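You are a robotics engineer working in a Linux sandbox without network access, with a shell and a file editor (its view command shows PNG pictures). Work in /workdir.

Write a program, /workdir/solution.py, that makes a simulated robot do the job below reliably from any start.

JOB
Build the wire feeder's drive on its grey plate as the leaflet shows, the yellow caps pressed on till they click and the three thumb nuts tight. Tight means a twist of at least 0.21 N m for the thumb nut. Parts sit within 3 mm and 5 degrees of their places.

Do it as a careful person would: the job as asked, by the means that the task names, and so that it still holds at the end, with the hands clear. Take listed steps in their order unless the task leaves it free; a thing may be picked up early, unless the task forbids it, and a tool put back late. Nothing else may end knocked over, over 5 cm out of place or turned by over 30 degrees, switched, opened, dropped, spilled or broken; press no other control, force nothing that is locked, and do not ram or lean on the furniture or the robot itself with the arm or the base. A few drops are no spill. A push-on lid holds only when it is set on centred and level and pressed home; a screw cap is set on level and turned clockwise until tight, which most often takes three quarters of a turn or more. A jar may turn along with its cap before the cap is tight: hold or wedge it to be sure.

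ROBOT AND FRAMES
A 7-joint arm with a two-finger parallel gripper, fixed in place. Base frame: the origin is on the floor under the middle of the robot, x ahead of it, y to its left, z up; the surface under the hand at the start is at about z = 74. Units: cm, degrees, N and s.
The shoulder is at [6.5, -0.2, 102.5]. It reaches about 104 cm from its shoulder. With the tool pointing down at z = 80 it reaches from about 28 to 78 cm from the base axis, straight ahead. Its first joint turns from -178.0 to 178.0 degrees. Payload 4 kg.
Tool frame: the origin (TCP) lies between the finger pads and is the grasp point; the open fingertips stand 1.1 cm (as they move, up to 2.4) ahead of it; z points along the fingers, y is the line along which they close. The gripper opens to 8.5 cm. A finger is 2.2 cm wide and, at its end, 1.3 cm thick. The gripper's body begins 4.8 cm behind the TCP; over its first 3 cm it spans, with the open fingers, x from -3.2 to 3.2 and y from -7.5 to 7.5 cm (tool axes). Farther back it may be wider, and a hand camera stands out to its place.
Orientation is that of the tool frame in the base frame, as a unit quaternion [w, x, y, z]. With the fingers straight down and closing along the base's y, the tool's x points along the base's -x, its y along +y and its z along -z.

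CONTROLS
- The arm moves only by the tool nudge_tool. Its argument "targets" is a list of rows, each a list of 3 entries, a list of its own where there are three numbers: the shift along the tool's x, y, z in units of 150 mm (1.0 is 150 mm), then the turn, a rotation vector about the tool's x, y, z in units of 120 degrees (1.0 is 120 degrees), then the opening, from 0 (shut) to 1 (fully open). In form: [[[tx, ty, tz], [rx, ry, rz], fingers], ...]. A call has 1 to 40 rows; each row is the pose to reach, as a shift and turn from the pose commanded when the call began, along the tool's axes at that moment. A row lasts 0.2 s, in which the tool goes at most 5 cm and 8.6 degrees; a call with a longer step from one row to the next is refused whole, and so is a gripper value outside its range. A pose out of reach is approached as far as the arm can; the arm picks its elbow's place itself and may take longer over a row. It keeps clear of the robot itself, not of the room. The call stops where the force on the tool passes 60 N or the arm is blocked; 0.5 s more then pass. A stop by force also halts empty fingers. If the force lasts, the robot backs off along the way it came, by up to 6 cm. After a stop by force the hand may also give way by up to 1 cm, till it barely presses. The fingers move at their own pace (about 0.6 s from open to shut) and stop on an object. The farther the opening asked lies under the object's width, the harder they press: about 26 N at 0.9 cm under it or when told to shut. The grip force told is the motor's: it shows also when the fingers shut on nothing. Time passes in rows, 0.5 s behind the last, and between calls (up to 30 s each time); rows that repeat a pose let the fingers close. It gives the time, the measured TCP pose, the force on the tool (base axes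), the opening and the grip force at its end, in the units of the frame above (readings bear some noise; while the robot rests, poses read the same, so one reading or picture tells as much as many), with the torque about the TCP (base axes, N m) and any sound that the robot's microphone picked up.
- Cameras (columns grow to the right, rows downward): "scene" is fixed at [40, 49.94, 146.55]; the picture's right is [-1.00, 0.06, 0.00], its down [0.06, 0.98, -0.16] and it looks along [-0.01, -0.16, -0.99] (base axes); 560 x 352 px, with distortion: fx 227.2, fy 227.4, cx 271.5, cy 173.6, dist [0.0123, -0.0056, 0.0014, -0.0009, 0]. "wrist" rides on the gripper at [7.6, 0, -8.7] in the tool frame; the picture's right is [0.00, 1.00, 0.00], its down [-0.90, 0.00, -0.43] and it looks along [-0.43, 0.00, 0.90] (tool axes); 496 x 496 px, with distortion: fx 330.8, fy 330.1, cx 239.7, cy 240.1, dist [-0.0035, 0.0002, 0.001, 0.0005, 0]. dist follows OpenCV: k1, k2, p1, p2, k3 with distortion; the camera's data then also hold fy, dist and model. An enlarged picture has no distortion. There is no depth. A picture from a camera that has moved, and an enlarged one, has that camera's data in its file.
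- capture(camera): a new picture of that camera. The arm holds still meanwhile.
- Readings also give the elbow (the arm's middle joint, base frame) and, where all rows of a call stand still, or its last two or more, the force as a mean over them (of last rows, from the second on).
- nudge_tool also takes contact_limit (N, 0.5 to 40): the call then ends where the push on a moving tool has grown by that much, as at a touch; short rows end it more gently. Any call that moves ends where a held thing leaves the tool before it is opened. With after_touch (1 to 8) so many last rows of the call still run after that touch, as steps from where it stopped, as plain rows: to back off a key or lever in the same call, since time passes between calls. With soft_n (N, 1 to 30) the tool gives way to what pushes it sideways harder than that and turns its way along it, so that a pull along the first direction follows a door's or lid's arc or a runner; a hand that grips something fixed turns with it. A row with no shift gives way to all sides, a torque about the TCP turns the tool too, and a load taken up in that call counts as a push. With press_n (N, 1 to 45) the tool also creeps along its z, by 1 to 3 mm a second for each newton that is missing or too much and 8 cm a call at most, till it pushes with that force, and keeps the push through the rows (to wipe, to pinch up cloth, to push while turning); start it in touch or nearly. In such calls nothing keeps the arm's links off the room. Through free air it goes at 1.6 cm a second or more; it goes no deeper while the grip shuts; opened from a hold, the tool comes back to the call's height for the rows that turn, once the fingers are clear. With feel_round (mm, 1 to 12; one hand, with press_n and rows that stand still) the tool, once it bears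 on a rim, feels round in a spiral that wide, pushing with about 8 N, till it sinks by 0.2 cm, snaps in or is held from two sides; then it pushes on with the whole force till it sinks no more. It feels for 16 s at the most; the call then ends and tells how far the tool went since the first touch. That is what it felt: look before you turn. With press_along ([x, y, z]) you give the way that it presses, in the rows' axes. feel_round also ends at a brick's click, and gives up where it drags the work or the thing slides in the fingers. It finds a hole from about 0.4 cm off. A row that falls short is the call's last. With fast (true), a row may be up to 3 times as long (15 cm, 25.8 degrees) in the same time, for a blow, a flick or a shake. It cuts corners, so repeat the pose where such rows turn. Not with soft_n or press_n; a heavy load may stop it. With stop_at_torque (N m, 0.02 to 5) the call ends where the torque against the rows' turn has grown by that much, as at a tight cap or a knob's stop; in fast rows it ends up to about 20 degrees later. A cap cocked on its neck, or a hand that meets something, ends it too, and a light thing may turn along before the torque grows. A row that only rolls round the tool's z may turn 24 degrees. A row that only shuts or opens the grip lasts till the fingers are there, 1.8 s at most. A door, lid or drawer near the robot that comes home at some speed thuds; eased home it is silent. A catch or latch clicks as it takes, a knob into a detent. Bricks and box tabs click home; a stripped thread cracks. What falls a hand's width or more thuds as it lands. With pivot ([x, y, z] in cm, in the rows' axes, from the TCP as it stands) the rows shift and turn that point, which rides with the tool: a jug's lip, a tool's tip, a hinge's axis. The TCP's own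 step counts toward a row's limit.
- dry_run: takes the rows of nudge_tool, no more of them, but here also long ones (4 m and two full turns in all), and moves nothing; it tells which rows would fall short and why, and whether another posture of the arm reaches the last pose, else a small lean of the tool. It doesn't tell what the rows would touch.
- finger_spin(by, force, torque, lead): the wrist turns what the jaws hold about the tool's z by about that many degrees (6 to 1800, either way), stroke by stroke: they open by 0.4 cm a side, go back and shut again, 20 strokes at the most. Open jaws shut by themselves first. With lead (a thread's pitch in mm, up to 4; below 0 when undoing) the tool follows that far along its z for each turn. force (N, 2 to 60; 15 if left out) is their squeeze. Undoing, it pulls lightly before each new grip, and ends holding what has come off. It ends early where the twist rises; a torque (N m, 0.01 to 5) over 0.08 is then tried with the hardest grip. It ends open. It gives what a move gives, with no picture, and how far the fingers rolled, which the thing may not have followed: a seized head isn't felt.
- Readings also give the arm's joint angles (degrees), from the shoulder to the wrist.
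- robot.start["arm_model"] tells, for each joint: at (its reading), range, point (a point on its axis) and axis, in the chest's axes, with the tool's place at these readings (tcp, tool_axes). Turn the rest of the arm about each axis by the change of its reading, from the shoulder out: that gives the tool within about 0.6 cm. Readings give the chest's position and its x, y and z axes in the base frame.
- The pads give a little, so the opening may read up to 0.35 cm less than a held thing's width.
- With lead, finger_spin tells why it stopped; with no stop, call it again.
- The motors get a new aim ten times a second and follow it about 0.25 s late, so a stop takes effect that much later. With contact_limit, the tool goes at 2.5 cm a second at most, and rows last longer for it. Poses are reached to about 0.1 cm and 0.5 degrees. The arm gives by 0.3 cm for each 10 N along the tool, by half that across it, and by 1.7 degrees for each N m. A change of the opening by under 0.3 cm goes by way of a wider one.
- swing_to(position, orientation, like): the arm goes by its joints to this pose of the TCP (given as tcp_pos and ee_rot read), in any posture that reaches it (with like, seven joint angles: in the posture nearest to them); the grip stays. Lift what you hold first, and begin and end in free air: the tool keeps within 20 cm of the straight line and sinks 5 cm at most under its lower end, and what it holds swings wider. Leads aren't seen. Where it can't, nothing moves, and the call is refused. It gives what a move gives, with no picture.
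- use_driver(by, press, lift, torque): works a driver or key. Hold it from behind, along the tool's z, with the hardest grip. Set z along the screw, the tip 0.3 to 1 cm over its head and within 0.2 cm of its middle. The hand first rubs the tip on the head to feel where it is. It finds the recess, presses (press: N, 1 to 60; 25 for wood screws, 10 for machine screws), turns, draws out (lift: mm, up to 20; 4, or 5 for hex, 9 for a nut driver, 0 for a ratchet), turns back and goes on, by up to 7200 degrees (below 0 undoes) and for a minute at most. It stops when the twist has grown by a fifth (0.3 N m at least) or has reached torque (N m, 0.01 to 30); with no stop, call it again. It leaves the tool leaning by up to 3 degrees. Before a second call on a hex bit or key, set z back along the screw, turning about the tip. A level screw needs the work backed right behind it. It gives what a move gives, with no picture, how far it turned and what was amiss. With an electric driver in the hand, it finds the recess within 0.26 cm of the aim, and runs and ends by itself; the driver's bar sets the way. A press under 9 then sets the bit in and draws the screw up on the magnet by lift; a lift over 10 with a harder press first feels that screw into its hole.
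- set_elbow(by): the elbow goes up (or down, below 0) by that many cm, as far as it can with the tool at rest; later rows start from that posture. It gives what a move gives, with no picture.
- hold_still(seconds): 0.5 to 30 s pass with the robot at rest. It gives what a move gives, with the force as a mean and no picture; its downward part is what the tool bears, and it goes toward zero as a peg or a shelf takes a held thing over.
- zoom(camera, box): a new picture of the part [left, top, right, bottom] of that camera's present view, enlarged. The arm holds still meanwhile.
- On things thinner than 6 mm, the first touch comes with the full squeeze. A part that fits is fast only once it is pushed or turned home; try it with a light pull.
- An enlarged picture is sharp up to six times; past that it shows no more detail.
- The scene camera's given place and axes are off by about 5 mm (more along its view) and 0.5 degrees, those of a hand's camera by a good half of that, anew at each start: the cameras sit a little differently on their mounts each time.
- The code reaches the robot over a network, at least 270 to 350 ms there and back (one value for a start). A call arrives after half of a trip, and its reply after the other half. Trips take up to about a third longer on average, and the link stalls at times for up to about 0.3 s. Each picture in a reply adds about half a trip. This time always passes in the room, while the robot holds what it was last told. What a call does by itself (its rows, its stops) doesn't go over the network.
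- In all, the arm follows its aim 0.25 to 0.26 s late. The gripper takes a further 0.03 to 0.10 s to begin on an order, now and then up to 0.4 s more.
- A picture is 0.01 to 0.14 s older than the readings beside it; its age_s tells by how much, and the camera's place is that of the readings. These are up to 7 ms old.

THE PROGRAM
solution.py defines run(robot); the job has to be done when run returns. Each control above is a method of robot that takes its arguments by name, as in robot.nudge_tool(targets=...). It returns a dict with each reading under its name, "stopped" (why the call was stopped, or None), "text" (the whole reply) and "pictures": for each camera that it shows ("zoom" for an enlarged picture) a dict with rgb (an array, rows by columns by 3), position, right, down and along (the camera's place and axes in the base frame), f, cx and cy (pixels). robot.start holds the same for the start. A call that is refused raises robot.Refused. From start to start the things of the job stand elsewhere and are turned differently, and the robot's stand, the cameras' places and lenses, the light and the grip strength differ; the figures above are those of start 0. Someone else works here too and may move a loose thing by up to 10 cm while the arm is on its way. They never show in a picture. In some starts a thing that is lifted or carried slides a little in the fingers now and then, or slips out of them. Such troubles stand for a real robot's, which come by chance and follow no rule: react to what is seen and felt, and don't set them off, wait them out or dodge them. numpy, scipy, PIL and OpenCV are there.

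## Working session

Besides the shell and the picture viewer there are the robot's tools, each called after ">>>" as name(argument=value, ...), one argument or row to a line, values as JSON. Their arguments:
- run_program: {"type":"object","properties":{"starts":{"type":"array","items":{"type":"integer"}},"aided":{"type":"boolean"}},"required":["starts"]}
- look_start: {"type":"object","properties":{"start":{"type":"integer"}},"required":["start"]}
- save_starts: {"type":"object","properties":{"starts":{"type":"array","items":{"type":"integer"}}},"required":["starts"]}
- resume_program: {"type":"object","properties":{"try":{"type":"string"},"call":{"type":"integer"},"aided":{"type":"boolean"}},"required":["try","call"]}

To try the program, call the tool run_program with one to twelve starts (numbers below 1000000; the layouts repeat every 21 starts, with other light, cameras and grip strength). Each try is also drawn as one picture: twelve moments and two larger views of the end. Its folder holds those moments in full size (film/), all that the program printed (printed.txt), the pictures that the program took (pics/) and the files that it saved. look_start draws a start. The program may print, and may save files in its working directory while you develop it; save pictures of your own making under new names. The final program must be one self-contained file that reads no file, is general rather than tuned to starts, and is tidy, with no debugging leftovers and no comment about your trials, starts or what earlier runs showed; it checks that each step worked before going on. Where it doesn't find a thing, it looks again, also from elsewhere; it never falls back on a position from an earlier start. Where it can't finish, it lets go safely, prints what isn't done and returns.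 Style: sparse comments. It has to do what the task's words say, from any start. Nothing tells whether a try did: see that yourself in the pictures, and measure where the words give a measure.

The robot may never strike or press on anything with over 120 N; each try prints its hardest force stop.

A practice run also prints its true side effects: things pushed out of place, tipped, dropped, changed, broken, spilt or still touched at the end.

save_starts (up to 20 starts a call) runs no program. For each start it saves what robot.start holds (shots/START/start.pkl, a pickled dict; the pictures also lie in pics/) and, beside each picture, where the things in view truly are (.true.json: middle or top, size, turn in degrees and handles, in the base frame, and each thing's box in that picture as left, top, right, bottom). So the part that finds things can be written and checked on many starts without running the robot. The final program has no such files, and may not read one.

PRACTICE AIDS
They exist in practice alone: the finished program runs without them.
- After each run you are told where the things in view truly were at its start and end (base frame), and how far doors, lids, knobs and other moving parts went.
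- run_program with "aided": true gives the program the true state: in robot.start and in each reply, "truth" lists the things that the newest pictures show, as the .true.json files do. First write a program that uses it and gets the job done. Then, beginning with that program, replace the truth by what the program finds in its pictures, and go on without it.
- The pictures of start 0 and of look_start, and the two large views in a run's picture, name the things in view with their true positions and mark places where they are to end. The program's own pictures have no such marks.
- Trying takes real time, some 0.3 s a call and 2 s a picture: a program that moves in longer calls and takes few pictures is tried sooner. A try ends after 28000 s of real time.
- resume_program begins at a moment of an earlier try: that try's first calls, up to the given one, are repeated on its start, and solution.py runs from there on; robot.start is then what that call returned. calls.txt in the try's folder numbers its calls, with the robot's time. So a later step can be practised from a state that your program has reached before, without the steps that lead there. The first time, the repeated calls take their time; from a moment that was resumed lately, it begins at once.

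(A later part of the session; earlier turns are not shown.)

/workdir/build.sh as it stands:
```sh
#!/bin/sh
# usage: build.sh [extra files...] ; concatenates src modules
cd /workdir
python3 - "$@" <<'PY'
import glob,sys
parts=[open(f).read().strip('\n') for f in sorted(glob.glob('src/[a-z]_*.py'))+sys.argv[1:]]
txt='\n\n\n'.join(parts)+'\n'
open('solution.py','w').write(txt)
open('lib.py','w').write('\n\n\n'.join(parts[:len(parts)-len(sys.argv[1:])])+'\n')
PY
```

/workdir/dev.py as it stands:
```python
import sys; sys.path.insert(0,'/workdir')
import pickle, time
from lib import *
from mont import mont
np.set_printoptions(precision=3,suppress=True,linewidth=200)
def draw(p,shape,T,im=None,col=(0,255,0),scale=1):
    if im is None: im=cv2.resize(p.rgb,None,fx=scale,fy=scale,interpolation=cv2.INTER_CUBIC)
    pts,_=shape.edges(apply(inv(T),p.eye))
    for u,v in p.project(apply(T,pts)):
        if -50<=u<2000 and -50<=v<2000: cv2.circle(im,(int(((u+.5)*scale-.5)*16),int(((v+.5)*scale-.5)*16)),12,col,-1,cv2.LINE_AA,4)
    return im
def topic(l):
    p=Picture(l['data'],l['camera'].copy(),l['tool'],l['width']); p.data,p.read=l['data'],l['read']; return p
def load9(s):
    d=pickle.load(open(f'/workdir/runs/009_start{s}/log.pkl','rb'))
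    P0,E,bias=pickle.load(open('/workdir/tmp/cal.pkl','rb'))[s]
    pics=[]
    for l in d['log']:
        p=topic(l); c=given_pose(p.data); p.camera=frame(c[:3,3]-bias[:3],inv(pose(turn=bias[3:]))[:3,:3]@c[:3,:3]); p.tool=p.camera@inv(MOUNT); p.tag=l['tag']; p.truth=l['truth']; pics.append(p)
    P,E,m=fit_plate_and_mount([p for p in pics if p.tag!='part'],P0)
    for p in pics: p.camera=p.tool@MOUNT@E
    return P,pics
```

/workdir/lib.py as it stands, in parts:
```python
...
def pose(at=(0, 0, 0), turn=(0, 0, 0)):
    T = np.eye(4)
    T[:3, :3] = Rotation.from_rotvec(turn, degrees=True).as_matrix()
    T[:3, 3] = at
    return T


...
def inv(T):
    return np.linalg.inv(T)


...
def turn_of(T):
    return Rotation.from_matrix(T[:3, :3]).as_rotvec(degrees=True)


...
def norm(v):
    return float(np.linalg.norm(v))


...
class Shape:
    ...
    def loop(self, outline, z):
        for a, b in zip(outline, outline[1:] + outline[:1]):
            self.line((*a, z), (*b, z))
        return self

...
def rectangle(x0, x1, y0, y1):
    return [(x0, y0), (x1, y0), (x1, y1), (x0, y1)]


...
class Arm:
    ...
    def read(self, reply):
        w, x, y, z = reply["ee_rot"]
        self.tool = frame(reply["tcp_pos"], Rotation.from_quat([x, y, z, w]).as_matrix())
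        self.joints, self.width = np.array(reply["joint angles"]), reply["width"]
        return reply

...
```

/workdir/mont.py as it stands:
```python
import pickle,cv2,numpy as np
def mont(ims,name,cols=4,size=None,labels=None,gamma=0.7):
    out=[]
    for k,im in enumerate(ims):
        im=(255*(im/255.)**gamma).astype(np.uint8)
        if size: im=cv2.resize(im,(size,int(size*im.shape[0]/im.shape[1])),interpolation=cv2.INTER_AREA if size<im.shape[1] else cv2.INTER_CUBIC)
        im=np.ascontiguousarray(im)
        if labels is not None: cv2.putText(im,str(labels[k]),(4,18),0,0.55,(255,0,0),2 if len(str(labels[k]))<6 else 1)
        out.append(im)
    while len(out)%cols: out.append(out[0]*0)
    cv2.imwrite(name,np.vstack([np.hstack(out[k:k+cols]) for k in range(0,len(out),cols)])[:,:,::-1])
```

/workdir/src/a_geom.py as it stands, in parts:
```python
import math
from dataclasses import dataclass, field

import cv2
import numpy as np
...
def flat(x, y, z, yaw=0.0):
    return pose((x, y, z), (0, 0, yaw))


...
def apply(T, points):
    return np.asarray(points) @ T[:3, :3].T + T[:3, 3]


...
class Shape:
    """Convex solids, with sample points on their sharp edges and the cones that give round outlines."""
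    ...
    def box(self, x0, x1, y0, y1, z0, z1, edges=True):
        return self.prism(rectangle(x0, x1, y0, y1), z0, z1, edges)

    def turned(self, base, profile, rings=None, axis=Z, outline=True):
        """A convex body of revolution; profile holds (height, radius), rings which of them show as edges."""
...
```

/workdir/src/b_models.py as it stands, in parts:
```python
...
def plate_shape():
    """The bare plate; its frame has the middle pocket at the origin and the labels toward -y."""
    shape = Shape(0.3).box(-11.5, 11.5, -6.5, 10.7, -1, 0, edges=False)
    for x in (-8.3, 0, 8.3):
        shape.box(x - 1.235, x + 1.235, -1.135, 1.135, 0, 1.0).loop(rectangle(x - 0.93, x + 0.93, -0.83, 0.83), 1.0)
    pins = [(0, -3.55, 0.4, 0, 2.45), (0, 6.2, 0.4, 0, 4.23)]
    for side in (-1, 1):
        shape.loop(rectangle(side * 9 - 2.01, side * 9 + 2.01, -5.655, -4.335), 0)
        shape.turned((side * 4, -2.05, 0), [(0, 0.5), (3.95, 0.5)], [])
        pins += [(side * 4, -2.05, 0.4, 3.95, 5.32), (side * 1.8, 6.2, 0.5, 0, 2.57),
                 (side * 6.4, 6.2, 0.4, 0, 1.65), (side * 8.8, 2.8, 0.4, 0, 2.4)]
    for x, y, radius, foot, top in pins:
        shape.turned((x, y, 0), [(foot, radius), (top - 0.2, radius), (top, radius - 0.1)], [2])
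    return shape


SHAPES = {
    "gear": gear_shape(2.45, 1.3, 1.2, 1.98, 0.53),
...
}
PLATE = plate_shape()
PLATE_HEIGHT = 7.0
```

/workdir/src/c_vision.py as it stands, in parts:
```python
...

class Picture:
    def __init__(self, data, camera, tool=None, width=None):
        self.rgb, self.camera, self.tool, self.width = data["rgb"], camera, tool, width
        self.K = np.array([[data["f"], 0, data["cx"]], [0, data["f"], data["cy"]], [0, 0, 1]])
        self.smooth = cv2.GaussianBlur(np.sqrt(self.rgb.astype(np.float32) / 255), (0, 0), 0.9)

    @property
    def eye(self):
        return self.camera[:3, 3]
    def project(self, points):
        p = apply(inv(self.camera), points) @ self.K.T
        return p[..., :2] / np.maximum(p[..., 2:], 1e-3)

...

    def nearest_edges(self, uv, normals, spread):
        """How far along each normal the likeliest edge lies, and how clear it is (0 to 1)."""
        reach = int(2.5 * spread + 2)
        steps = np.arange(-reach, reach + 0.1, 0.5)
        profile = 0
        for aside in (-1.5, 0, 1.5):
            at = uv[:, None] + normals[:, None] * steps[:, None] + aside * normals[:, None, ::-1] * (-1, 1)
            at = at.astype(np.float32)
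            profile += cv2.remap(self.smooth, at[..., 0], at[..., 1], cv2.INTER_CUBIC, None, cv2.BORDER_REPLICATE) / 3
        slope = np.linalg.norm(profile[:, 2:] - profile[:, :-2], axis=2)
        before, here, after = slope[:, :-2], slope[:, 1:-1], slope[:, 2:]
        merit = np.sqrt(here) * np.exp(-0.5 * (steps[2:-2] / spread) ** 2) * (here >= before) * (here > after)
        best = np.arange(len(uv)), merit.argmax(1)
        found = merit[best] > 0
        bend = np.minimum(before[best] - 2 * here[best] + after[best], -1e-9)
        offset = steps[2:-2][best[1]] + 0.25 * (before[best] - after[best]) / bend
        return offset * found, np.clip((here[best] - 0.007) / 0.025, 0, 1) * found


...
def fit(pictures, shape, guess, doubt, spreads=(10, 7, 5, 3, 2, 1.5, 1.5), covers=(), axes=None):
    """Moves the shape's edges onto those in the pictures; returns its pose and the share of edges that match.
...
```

View /workdir/tmp/a.png

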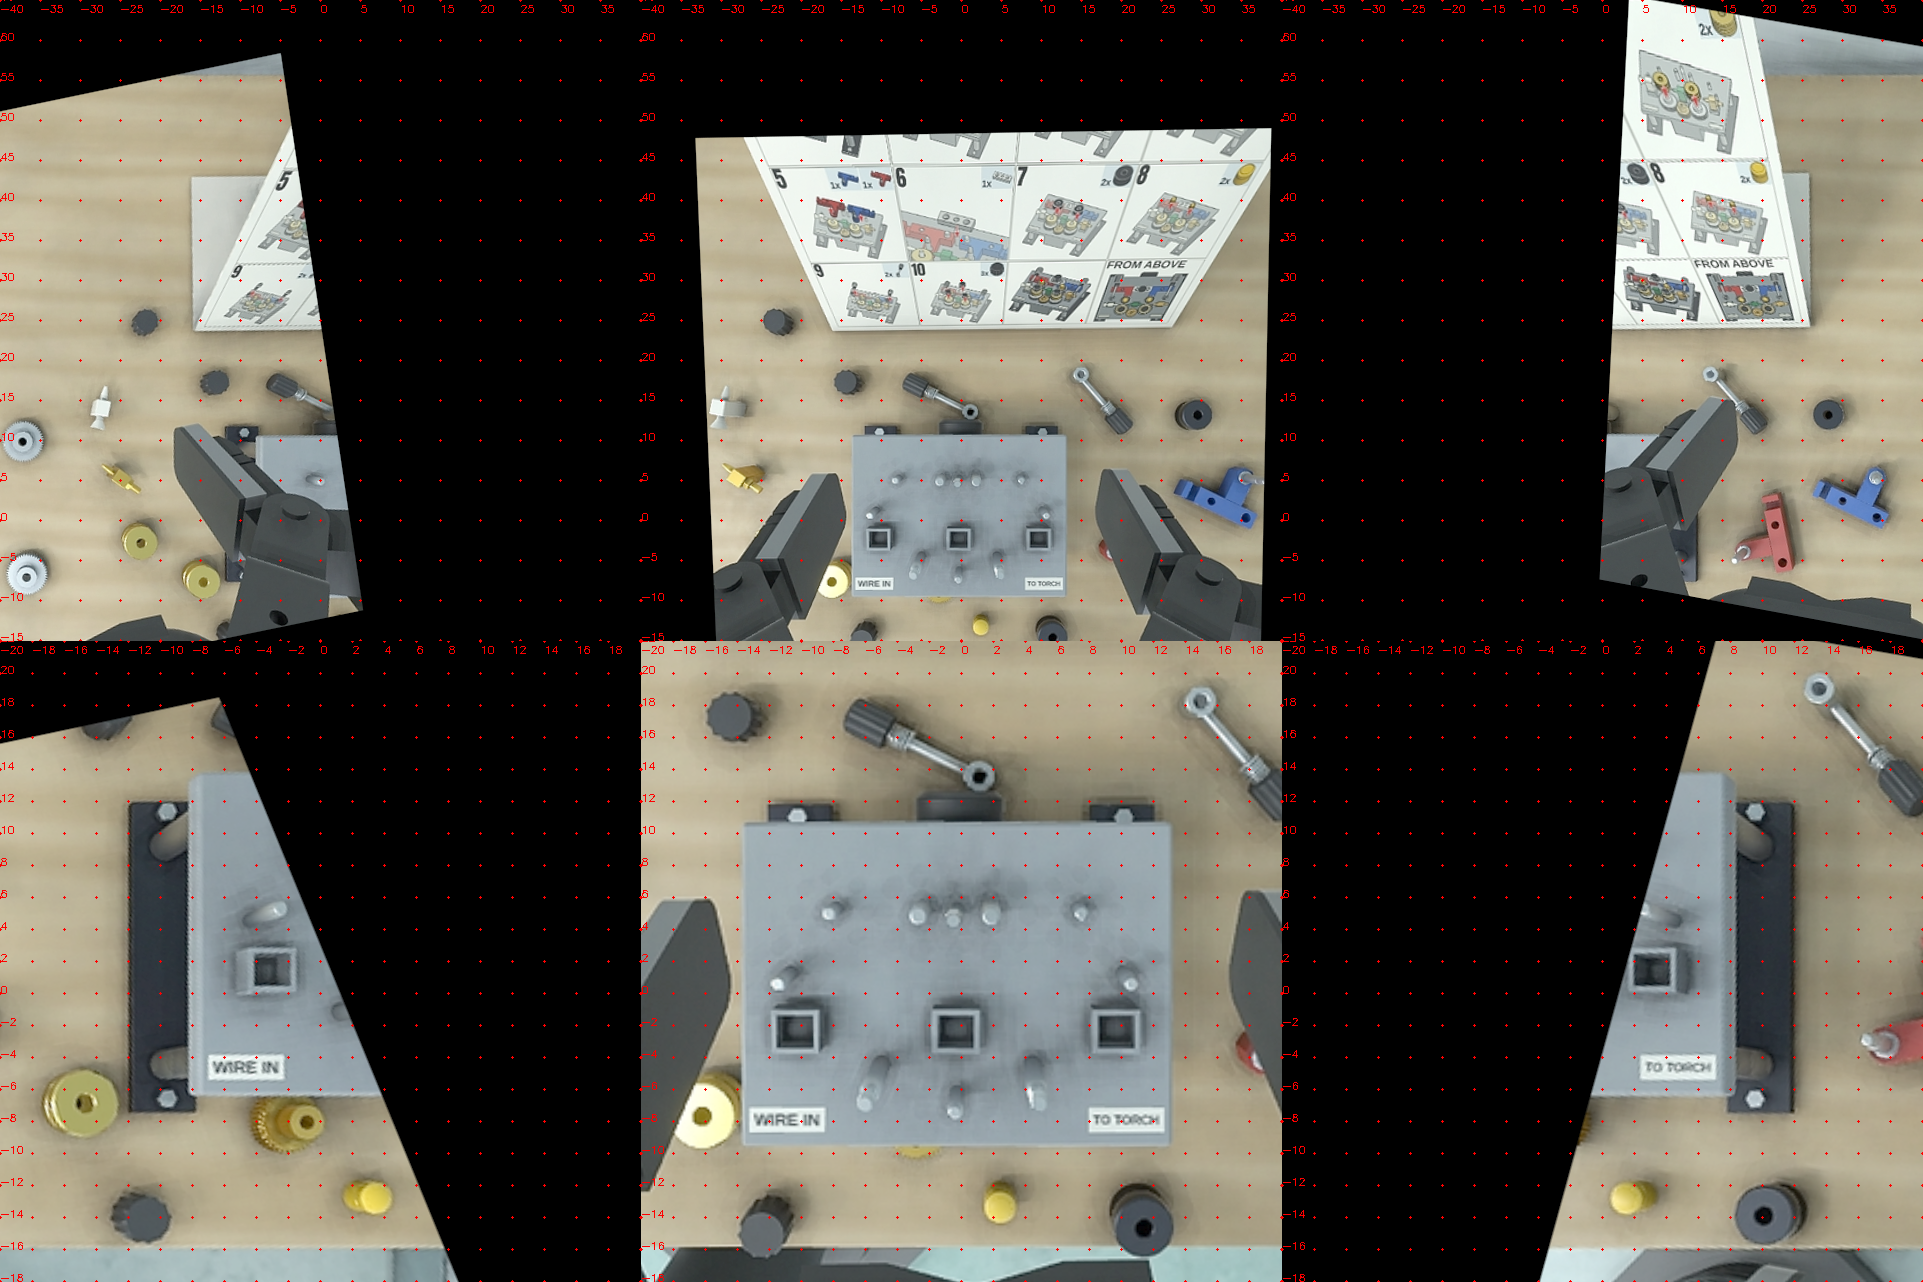

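```bash
cd /workdir && python3 - <<'E'
import re
s=open('src/b_models.py').read()
s=s.replace('''    shape = Shape(0.3).box(-11.5, 11.5, -6.5, 10.7, -1, 0, edges=False)
''','''    shape = Shape(0.3).box(-11.35, 11.35, -6.4, 10.8, -1.5, 0, edges=False)
    shape.box(-12.1, 12.1, -7.5, 12.0, -PLATE_HEIGHT, 0.7 - PLATE_HEIGHT, edges=False)
    shape.box(-11, 11, -6, 10.4, -PLATE_HEIGHT, -1.5, edges=False).box(-2.7, 2.7, 10, 12.4, -PLATE_HEIGHT, -1.2, edges=False)
''')
s=s.replace('''SHAPES = {''','''@lru_cache(None)
def hand_shape(opening):
    """The hand in the tool frame; the fingers ride on links, so the tips advance as they shut."""
    shape = Shape()
    link = math.asin((opening / 2 - 0.57) / 5.75)
    y, tip = opening / 2, 5.75 * math.cos(link) - 3.3
    crank = math.radians(40) - link
    elbow = (3.06 + 3.2 * math.cos(crank - 0.12), -8.35 + 3.2 * math.sin(crank - 0.12))
    heel = [(y + 2.7, tip - 4.45), (y + 3.3, tip - 4.9), (y + 3.3, tip - 5.9), (y + 1.9, tip - 5.9)]
    pieces = [(1.1, [(y, tip), (y + 0.65, tip), (y + 1.3, tip - 0.65), (y + 1.3, tip - 3.8), (y, tip - 3.8)]),
              (1.35, [(y, tip - 3.7), (y + 1.5, tip - 3.7), (y, tip - 5.1)] + heel),
              (1.35, heel + [(elbow[0] + 0.8, elbow[1] + 0.5), (elbow[0] + 0.8, elbow[1] - 0.8), (3.0, -9.3)]),
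              (1.95, [(y + 0.1, tip - 3.9), (y + 1.4, tip - 3.9), (2.2, -8.0), (0.7, -7.5)])]
    for side in (-1, 1):
        for half, outline in pieces:
            shape.solid([(x, side * y, z) for y, z in outline for x in (-half, half)])
    shape.box(-3.2, 3.2, -4.3, 4.3, -10.5, -5.8, False).box(-5.5, 10, -1.6, 1.6, -12.5, -8.4, False)
    shape.turned((0, 0, 0), [(-14, 4.3), (-7.5, 3.9)], []).turned((1.5, 0, 0), [(-32, 6.6), (-13.8, 6.6)], [])
    return shape


PLATE_HEIGHT = 7.0
LEAFLET = Shape().solid([(x, y, z) for x in (-21.2, 21.2) for y, z in ((0, 0), (0, 0.4), (15.2, 26.8), (16.5, 26.8), (19.3, 0))])
SHAPES = {''')
s=s.replace("PLATE = plate_shape()\nPLATE_HEIGHT = 7.0","PLATE = plate_shape()")
open('src/b_models.py','w').write(s)
s=open('src/a_geom.py').read()
s=s.replace("from dataclasses import dataclass, field\n","from dataclasses import dataclass, field\nfrom functools import cached_property, lru_cache\n")
open('src/a_geom.py','w').write(s)
s=open('src/c_vision.py').read()
s=s.replace('''    def nearest_edges(''','''    def silhouette(self, shape, T, grow=0, scale=1.0):
        """The pixels that the shape covers, grown by so many pixels."""
        mask = np.zeros(np.round(np.array(self.rgb.shape[:2]) * scale).astype(int), np.uint8)
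        for solid in shape.solids:
            points = apply(T, solid)
            if ((points - self.eye) @ self.camera[:3, 2]).min() > 1:
                uv = ((self.project(points) + 0.5) * scale - 0.5).clip(-2e4, 2e4)
                cv2.fillConvexPoly(mask, cv2.convexHull(np.round(uv * 8).astype(np.int32)), 1, shift=3)
        return grown(mask, grow)

    def nearest_edges(''')
s=s.replace('''class Picture:''','''def grown(mask, by):
    size = 2 * abs(round(by)) + 1
    kernel = cv2.getStructuringElement(cv2.MORPH_ELLIPSE, (size, size))
    return (cv2.dilate if by > 0 else cv2.erode)(mask.astype(np.uint8), kernel) > 0


class Picture:''')
open('src/c_vision.py','w').write(s)
E
./build.sh
cat >> dev.py <<'E'
NAMES={'drive gear':'gear','brass pinion':'pinion','inlet guide':'inlet','centre guide':'centre','outlet guide':'outlet','grooved drive roll':'drive roll','pivot bridge':'bridge','pressure roll':'pressure roll','retaining cap':'cap','tension lever':'lever','thumb nut':'nut','pressure arm':'arm'}
def outline(im,mask,col=(0,255,0)):
    im=np.ascontiguousarray(im); cv2.drawContours(im,cv2.findContours(mask.astype(np.uint8),cv2.RETR_LIST,cv2.CHAIN_APPROX_NONE)[0],-1,col,1); return im
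E
cat > tmp/t6.py <<'E'
exec(open('/workdir/dev.py').read())
P,pics=load9(3)
S=[p for p in pics if p.tag=='survey']
ims=[]
for p in (S[0],S[1],S[3]):
    im=outline(p.rgb.copy(),p.silhouette(hand_shape(8.5),p.tool))
    im=outline(im,p.silhouette(PLATE,P),(255,0,0)); im=outline(im,p.silhouette(LEAFLET,P@flat(5,23.9,-7,0.5)),(255,0,255))
    ims.append(im)
L=pickle.load(open('runs/008_start2/log.pkl','rb'))
print(type(L),len(L),L[0].keys() if isinstance(L,list) else L.keys())
for l in L: print({k:(v if k not in('pic','pictures','truth') else '') for k,v in l.items() if k in('tag','width')})
mont(ims,'tmp/a.png',cols=3,gamma=.8,size=640)
E
python3 tmp/t6.py
```

```text
<class 'list'> 10 dict_keys(['tag', 'pic', 'width'])
{'tag': 'fingers', 'width': 8.51}
{'tag': 'fingers', 'width': 6.85}
{'tag': 'fingers', 'width': 5.11}
{'tag': 'fingers', 'width': 3.84}
{'tag': 'fingers', 'width': 2.51}
{'tag': 'fingers', 'width': 1.32}
{'tag': 'hand', 'width': 2.11}
{'tag': 'hand', 'width': 2.11}
{'tag': 'hand', 'width': 5.11}
{'tag': 'hand', 'width': 8.54}
```

View /workdir/tmp/a.png

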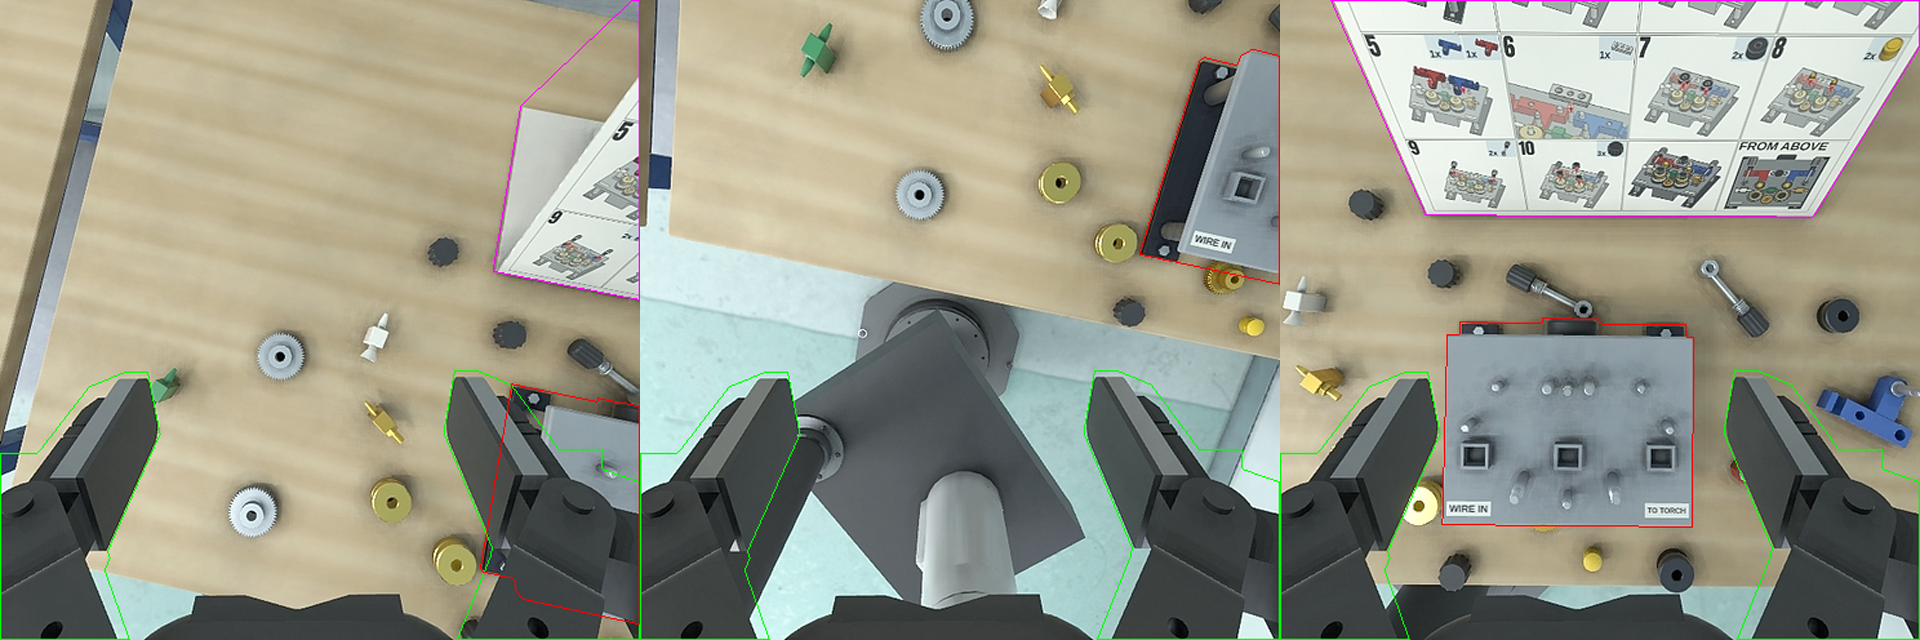

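```bash
cd /workdir && python3 - <<'E'
s=open('src/b_models.py').read()
s=s.replace('''    shape.box(-12.1, 12.1, -7.5, 12.0, -PLATE_HEIGHT, 0.7 - PLATE_HEIGHT, edges=False)
''','')
s=s.replace('''    for side in (-1, 1):
        shape.loop(rectangle(side * 9''','''    for side in (-1, 1):
        shape.box(side * 10 - 2.1, side * 10 + 2.1, -7.5, 12.0, -PLATE_HEIGHT, 0.7 - PLATE_HEIGHT, edges=False)
        shape.loop(rectangle(side * 9''')
s=s.replace("shape.box(-3.2, 3.2, -4.3, 4.3, -10.5, -5.8, False)","shape.box(-3.2, 3.2, -4.3, 4.3, -9.4, -5.8, False)")
open('src/b_models.py','w').write(s)
E
./build.sh
cat > tmp/t7.py <<'E'
exec(open('/workdir/dev.py').read())
import collections
st=collections.defaultdict(list); ims=[]; res=[]
for s in (2,3,6,8,12,15):
    P,pics=load9(s)
    def tones(p):
        lg=np.log(cv2.GaussianBlur(p.rgb.astype(np.float32),(0,0),1.0)+4); return np.dstack([lg[...,0]-lg[...,1],lg[...,2]-lg[...,1],lg[...,1]])
    for p in pics:
        if p.tag!='part': continue
        t=min(p.truth,key=lambda t:norm(p.project(np.array(t['centre']))-248)); k=NAMES[t['name']]
        f=tones(p); w=np.median(f.reshape(-1,3),0); d=f-w
        best=None
        for kk in ([k] if k!='arm' else ['red arm','blue arm']):
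            sh=SHAPES[kk]; c=sh.corners; mid=(c.min(0)+c.max(0))/2
            T=flat(*t['centre'][:2],P[2,3]-7,t['yaw'])@pose((-mid[0],-mid[1],0))
            T2,m=fit([p],sh,T,(.3,.3,.02,.01,.01,4),covers=[(PLATE,P),(hand_shape(8.5),p.tool)])
            if best is None or m>best[0]: best=(m,kk,T,T2)
        m,k,T,T2=best; sh=SHAPES[k]
        v=d[p.silhouette(sh,T2,-3)&~p.silhouette(PLATE,P)]
        st[k].append(np.r_[s,np.percentile(v,[10,50,90],axis=0).T.ravel(),m,(inv(T)@T2)[:2,3],turn_of(inv(T)@T2)[2]])
for k in st:
    print(k); print(np.array(st[k]).round(2)[:7])
E
python3 tmp/t7.py
```

```text
gear
[[ 2.   -0.22 -0.21 -0.18  0.26  0.29  0.3  -0.48 -0.11 -0.06  0.    0.    0.   -0.  ]
 [ 2.   -0.21 -0.2  -0.08  0.13  0.26  0.27 -0.58 -0.05  0.11  0.    0.    0.    0.  ]
 [ 3.   -0.2  -0.18 -0.16  0.24  0.26  0.27 -0.48  0.02  0.1   0.    0.   -0.   -0.  ]
 [ 3.   -0.19 -0.18 -0.16  0.24  0.26  0.26 -0.49 -0.    0.07  0.    0.    0.   -0.  ]
 [ 6.   -0.23 -0.22 -0.17  0.25  0.29  0.3  -0.49 -0.05  0.05  0.   -0.    0.    0.  ]
 [ 6.   -0.24 -0.22 -0.18  0.25  0.29  0.3  -0.46 -0.05  0.04  0.   -0.   -0.    0.  ]
 [ 8.   -0.22 -0.21 -0.15  0.24  0.29  0.3  -0.56 -0.06  0.01  0.    0.    0.   -0.  ]]
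drive roll
[[ 2.   -0.07 -0.06  0.04 -0.42 -0.4  -0.37 -0.34 -0.17 -0.15  0.   -0.    0.   -0.  ]
 [ 2.   -0.08 -0.07  0.05 -0.45 -0.41 -0.39 -0.28 -0.24 -0.09  0.    0.    0.    0.  ]
 [ 3.   -0.07 -0.07  0.03 -0.43 -0.42 -0.32 -0.21 -0.14 -0.05  0.    0.    0.    0.  ]
 [ 3.   -0.07 -0.06  0.09 -0.5  -0.41 -0.38 -0.27  0.    0.03  0.    0.   -0.   -0.  ]
 [ 6.   -0.07 -0.06  0.03 -0.43 -0.41 -0.34 -0.23 -0.02  0.04  0.    0.    0.    0.  ]
 [ 6.   -0.06 -0.05  0.01 -0.45 -0.43 -0.41 -0.27  0.07  0.1   0.    0.    0.   -0.  ]
 [ 8.   -0.03 -0.03  0.03 -0.43 -0.42 -0.4  -0.54  0.07  0.12  0.   -0.    0.    0.  ]]
inlet
[[ 2.   -0.14 -0.13 -0.1   0.17  0.21  0.22  0.    0.36  0.39  0.    0.    0.    0.  ]
 [ 3.   -0.13 -0.12 -0.08  0.15  0.2   0.2   0.11  0.37  0.4   0.    0.    0.    0.  ]
 [ 6.   -0.13 -0.12 -0.09  0.18  0.21  0.21  0.18  0.44  0.58  0.    0.    0.   -0.  ]
 [ 8.   -0.14 -0.13 -0.12  0.19  0.2   0.2   0.17  0.55  0.63  0.    0.    0.    0.  ]
 [12.   -0.14 -0.12 -0.08  0.12  0.2   0.21  0.06  0.3   0.49  0.    0.   -0.    0.  ]
 [15.   -0.14 -0.13 -0.12  0.19  0.21  0.22  0.2   0.53  0.62  0.    0.    0.    0.  ]]
centre
[[ 2.   -0.86 -0.78 -0.3  -0.17 -0.13 -0.09 -0.64 -0.28 -0.18  0.    0.    0.    0.  ]
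 [ 3.   -0.86 -0.8  -0.44 -0.25 -0.18 -0.15 -0.75 -0.34 -0.18  0.    0.    0.   -0.  ]
 [ 6.   -0.88 -0.85 -0.47 -0.17 -0.15 -0.12 -0.42 -0.17  0.03  0.    0.    0.   -0.  ]
 [ 8.   -0.93 -0.87 -0.49 -0.25 -0.17 -0.14 -0.4  -0.17 -0.09  0.    0.    0.   -0.  ]
 [12.   -0.89 -0.81 -0.69 -0.21 -0.15 -0.12 -0.69 -0.13 -0.06  0.    0.   -0.    0.  ]
 [15.   -0.98 -0.89 -0.29 -0.29 -0.2  -0.16 -0.53 -0.27 -0.07  0.    0.    0.    0.  ]]
outlet
[[ 2.    0.02  0.04  0.18 -0.67 -0.57 -0.44 -0.5  -0.23 -0.16  0.    0.    0.   -0.  ]
 [ 3.   -0.03  0.04  0.19 -0.59 -0.55 -0.35 -0.35 -0.18  0.27  0.    0.    0.    0.  ]
 [ 6.    0.05  0.05  0.12 -0.6  -0.56 -0.28 -0.58 -0.07  0.22  0.   -0.    0.   -0.  ]
 [ 8.    0.04  0.09  0.23 -0.79 -0.57 -0.37 -0.58 -0.1   0.17  0.    0.    0.    0.  ]
 [12.    0.05  0.06  0.09 -0.63 -0.58 -0.47 -0.41 -0.09  0.04  0.    0.    0.   -0.  ]
 [15.    0.04  0.06  0.11 -0.63 -0.57 -0.27 -0.46 -0.14  0.26  0.    0.    0.    0.  ]]
red arm
[[ 2.    0.44  0.86  0.91  0.01  0.19  0.22 -1.14 -0.7  -0.57  0.    0.    0.    0.  ]
 [ 2.   -0.57 -0.49 -0.02  0.02  0.8   0.84 -1.39 -0.38 -0.24  0.    0.    0.   -0.  ]
 [ 3.    0.44  0.77  0.87 -0.    0.19  0.21 -1.33 -0.66 -0.48  0.    0.    0.   -0.  ]
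 [ 3.   -0.56 -0.49  0.01 -0.01  0.79  0.82 -1.15 -0.35 -0.03  0.    0.    0.    0.  ]
 [ 6.    0.2   0.73  0.8   0.02  0.2   0.23 -1.13 -0.68 -0.49  0.   -0.    0.    0.  ]
 [ 6.   -0.56 -0.49  0.01 -0.    0.79  0.82 -1.19 -0.28 -0.04  0.    0.    0.    0.  ]
 [ 8.    0.4   0.84  0.92  0.    0.19  0.22 -1.38 -0.76 -0.61  0.    0.    0.   -0.  ]]
lever
[[ 2.   -0.22 -0.19 -0.06  0.1   0.29  0.31 -1.08 -0.62  0.18  0.    0.   -0.   -0.  ]
 [ 2.   -0.22 -0.19 -0.11  0.19  0.29  0.31 -1.13 -0.79  0.07  0.   -0.    0.    0.  ]
 [ 3.   -0.21 -0.16 -0.09  0.18  0.27  0.29 -1.02 -0.42  0.22  0.   -0.    0.   -0.  ]
 [ 3.   -0.21 -0.15 -0.1   0.18  0.27  0.28 -1.14 -0.55  0.1   0.    0.    0.    0.  ]
 [ 6.   -0.21 -0.17 -0.1   0.17  0.28  0.3  -0.93 -0.34  0.26  0.    0.    0.    0.  ]
 [ 6.   -0.22 -0.19 -0.12  0.22  0.28  0.3  -0.96 -0.68  0.2   0.    0.   -0.   -0.  ]
 [ 8.   -0.2  -0.17 -0.12  0.2   0.27  0.29 -0.93 -0.59  0.28  0.   -0.    0.   -0.  ]]
pressure roll
[[ 2.   -0.26 -0.24 -0.03  0.1   0.37  0.39 -1.47 -1.2  -1.1   0.    0.    0.   -0.  ]
 [ 3.   -0.24 -0.22 -0.03  0.06  0.35  0.36 -1.39 -1.13 -1.03  0.    0.    0.   -0.  ]
 [ 3.   -0.24 -0.21 -0.01  0.05  0.35  0.37 -1.53 -1.07 -0.9   0.   -0.    0.    0.  ]
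 [ 6.   -0.26 -0.23 -0.03  0.06  0.36  0.39 -1.21 -1.07 -0.73  0.    0.    0.    0.  ]
 [ 6.   -0.27 -0.24 -0.02  0.15  0.37  0.39 -1.36 -1.06 -0.86  0.   -0.    0.    0.  ]
 [ 8.   -0.24 -0.22 -0.01  0.05  0.37  0.39 -1.6  -1.13 -1.    0.    0.    0.    0.  ]
 [ 8.   -0.24 -0.21 -0.02  0.06  0.37  0.4  -1.54 -1.04 -0.9   0.    0.    0.    0.  ]]
pinion
[[ 2.    0.04  0.06  0.15 -0.82 -0.59 -0.54 -0.77 -0.2   0.01  0.   -0.    0.   -0.  ]
 [ 3.    0.04  0.13  0.27 -1.24 -0.69 -0.56 -0.75 -0.4   0.01  0.    0.    0.    0.  ]
 [ 6.    0.03  0.04  0.07 -0.65 -0.58 -0.51 -0.59 -0.18 -0.    0.    0.    0.    0.  ]
 [ 8.    0.06  0.07  0.11 -0.69 -0.58 -0.51 -0.86 -0.14  0.01  0.    0.    0.    0.  ]
 [12.    0.06  0.07  0.12 -0.77 -0.59 -0.54 -0.9   0.02  0.14  0.    0.    0.   -0.  ]
 [15.    0.03  0.06  0.21 -0.98 -0.64 -0.54 -0.81 -0.47 -0.25  0.    0.    0.    0.  ]]
bridge
[[ 2.   -0.21 -0.2  -0.03  0.06  0.28  0.29 -0.79  0.22  0.24  0.   -0.    0.    0.  ]
 [ 3.   -0.18 -0.18 -0.04  0.08  0.26  0.27 -1.11  0.24  0.25  0.   -0.    0.    0.  ]
 [ 6.   -0.2  -0.19  0.    0.02  0.26  0.27 -0.82  0.31  0.33  0.    0.    0.   -0.  ]
 [ 8.   -0.2  -0.19 -0.05  0.06  0.26  0.27 -1.78  0.38  0.39  0.    0.    0.    0.  ]
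 [12.   -0.2  -0.19 -0.02  0.05  0.26  0.27 -0.75  0.3   0.31  0.    0.    0.    0.  ]
 [15.   -0.19 -0.18 -0.03  0.05  0.25  0.26 -2.45  0.17  0.25  0.    0.    0.   -0.  ]]
cap
[[ 2.    0.04  0.05  0.1  -1.2  -1.02 -0.73 -0.17  0.2   0.35  0.   -0.    0.   -0.  ]
 [ 3.   -0.02  0.05  0.05 -0.99 -0.87 -0.65  0.08  0.24  0.4   0.    0.    0.   -0.  ]
 [ 6.    0.04  0.05  0.1  -1.1  -0.92 -0.78 -0.04  0.17  0.35  0.    0.    0.    0.  ]
 [ 8.    0.07  0.07  0.09 -0.96 -0.87 -0.64 -0.41  0.18  0.28  0.    0.    0.    0.  ]
 [12.    0.04  0.05  0.07 -1.06 -0.95 -0.68 -0.24  0.23  0.34  0.    0.    0.    0.  ]
 [15.    0.04  0.05  0.09 -1.15 -0.98 -0.8  -0.07  0.2   0.34  0.    0.    0.   -0.  ]]
```

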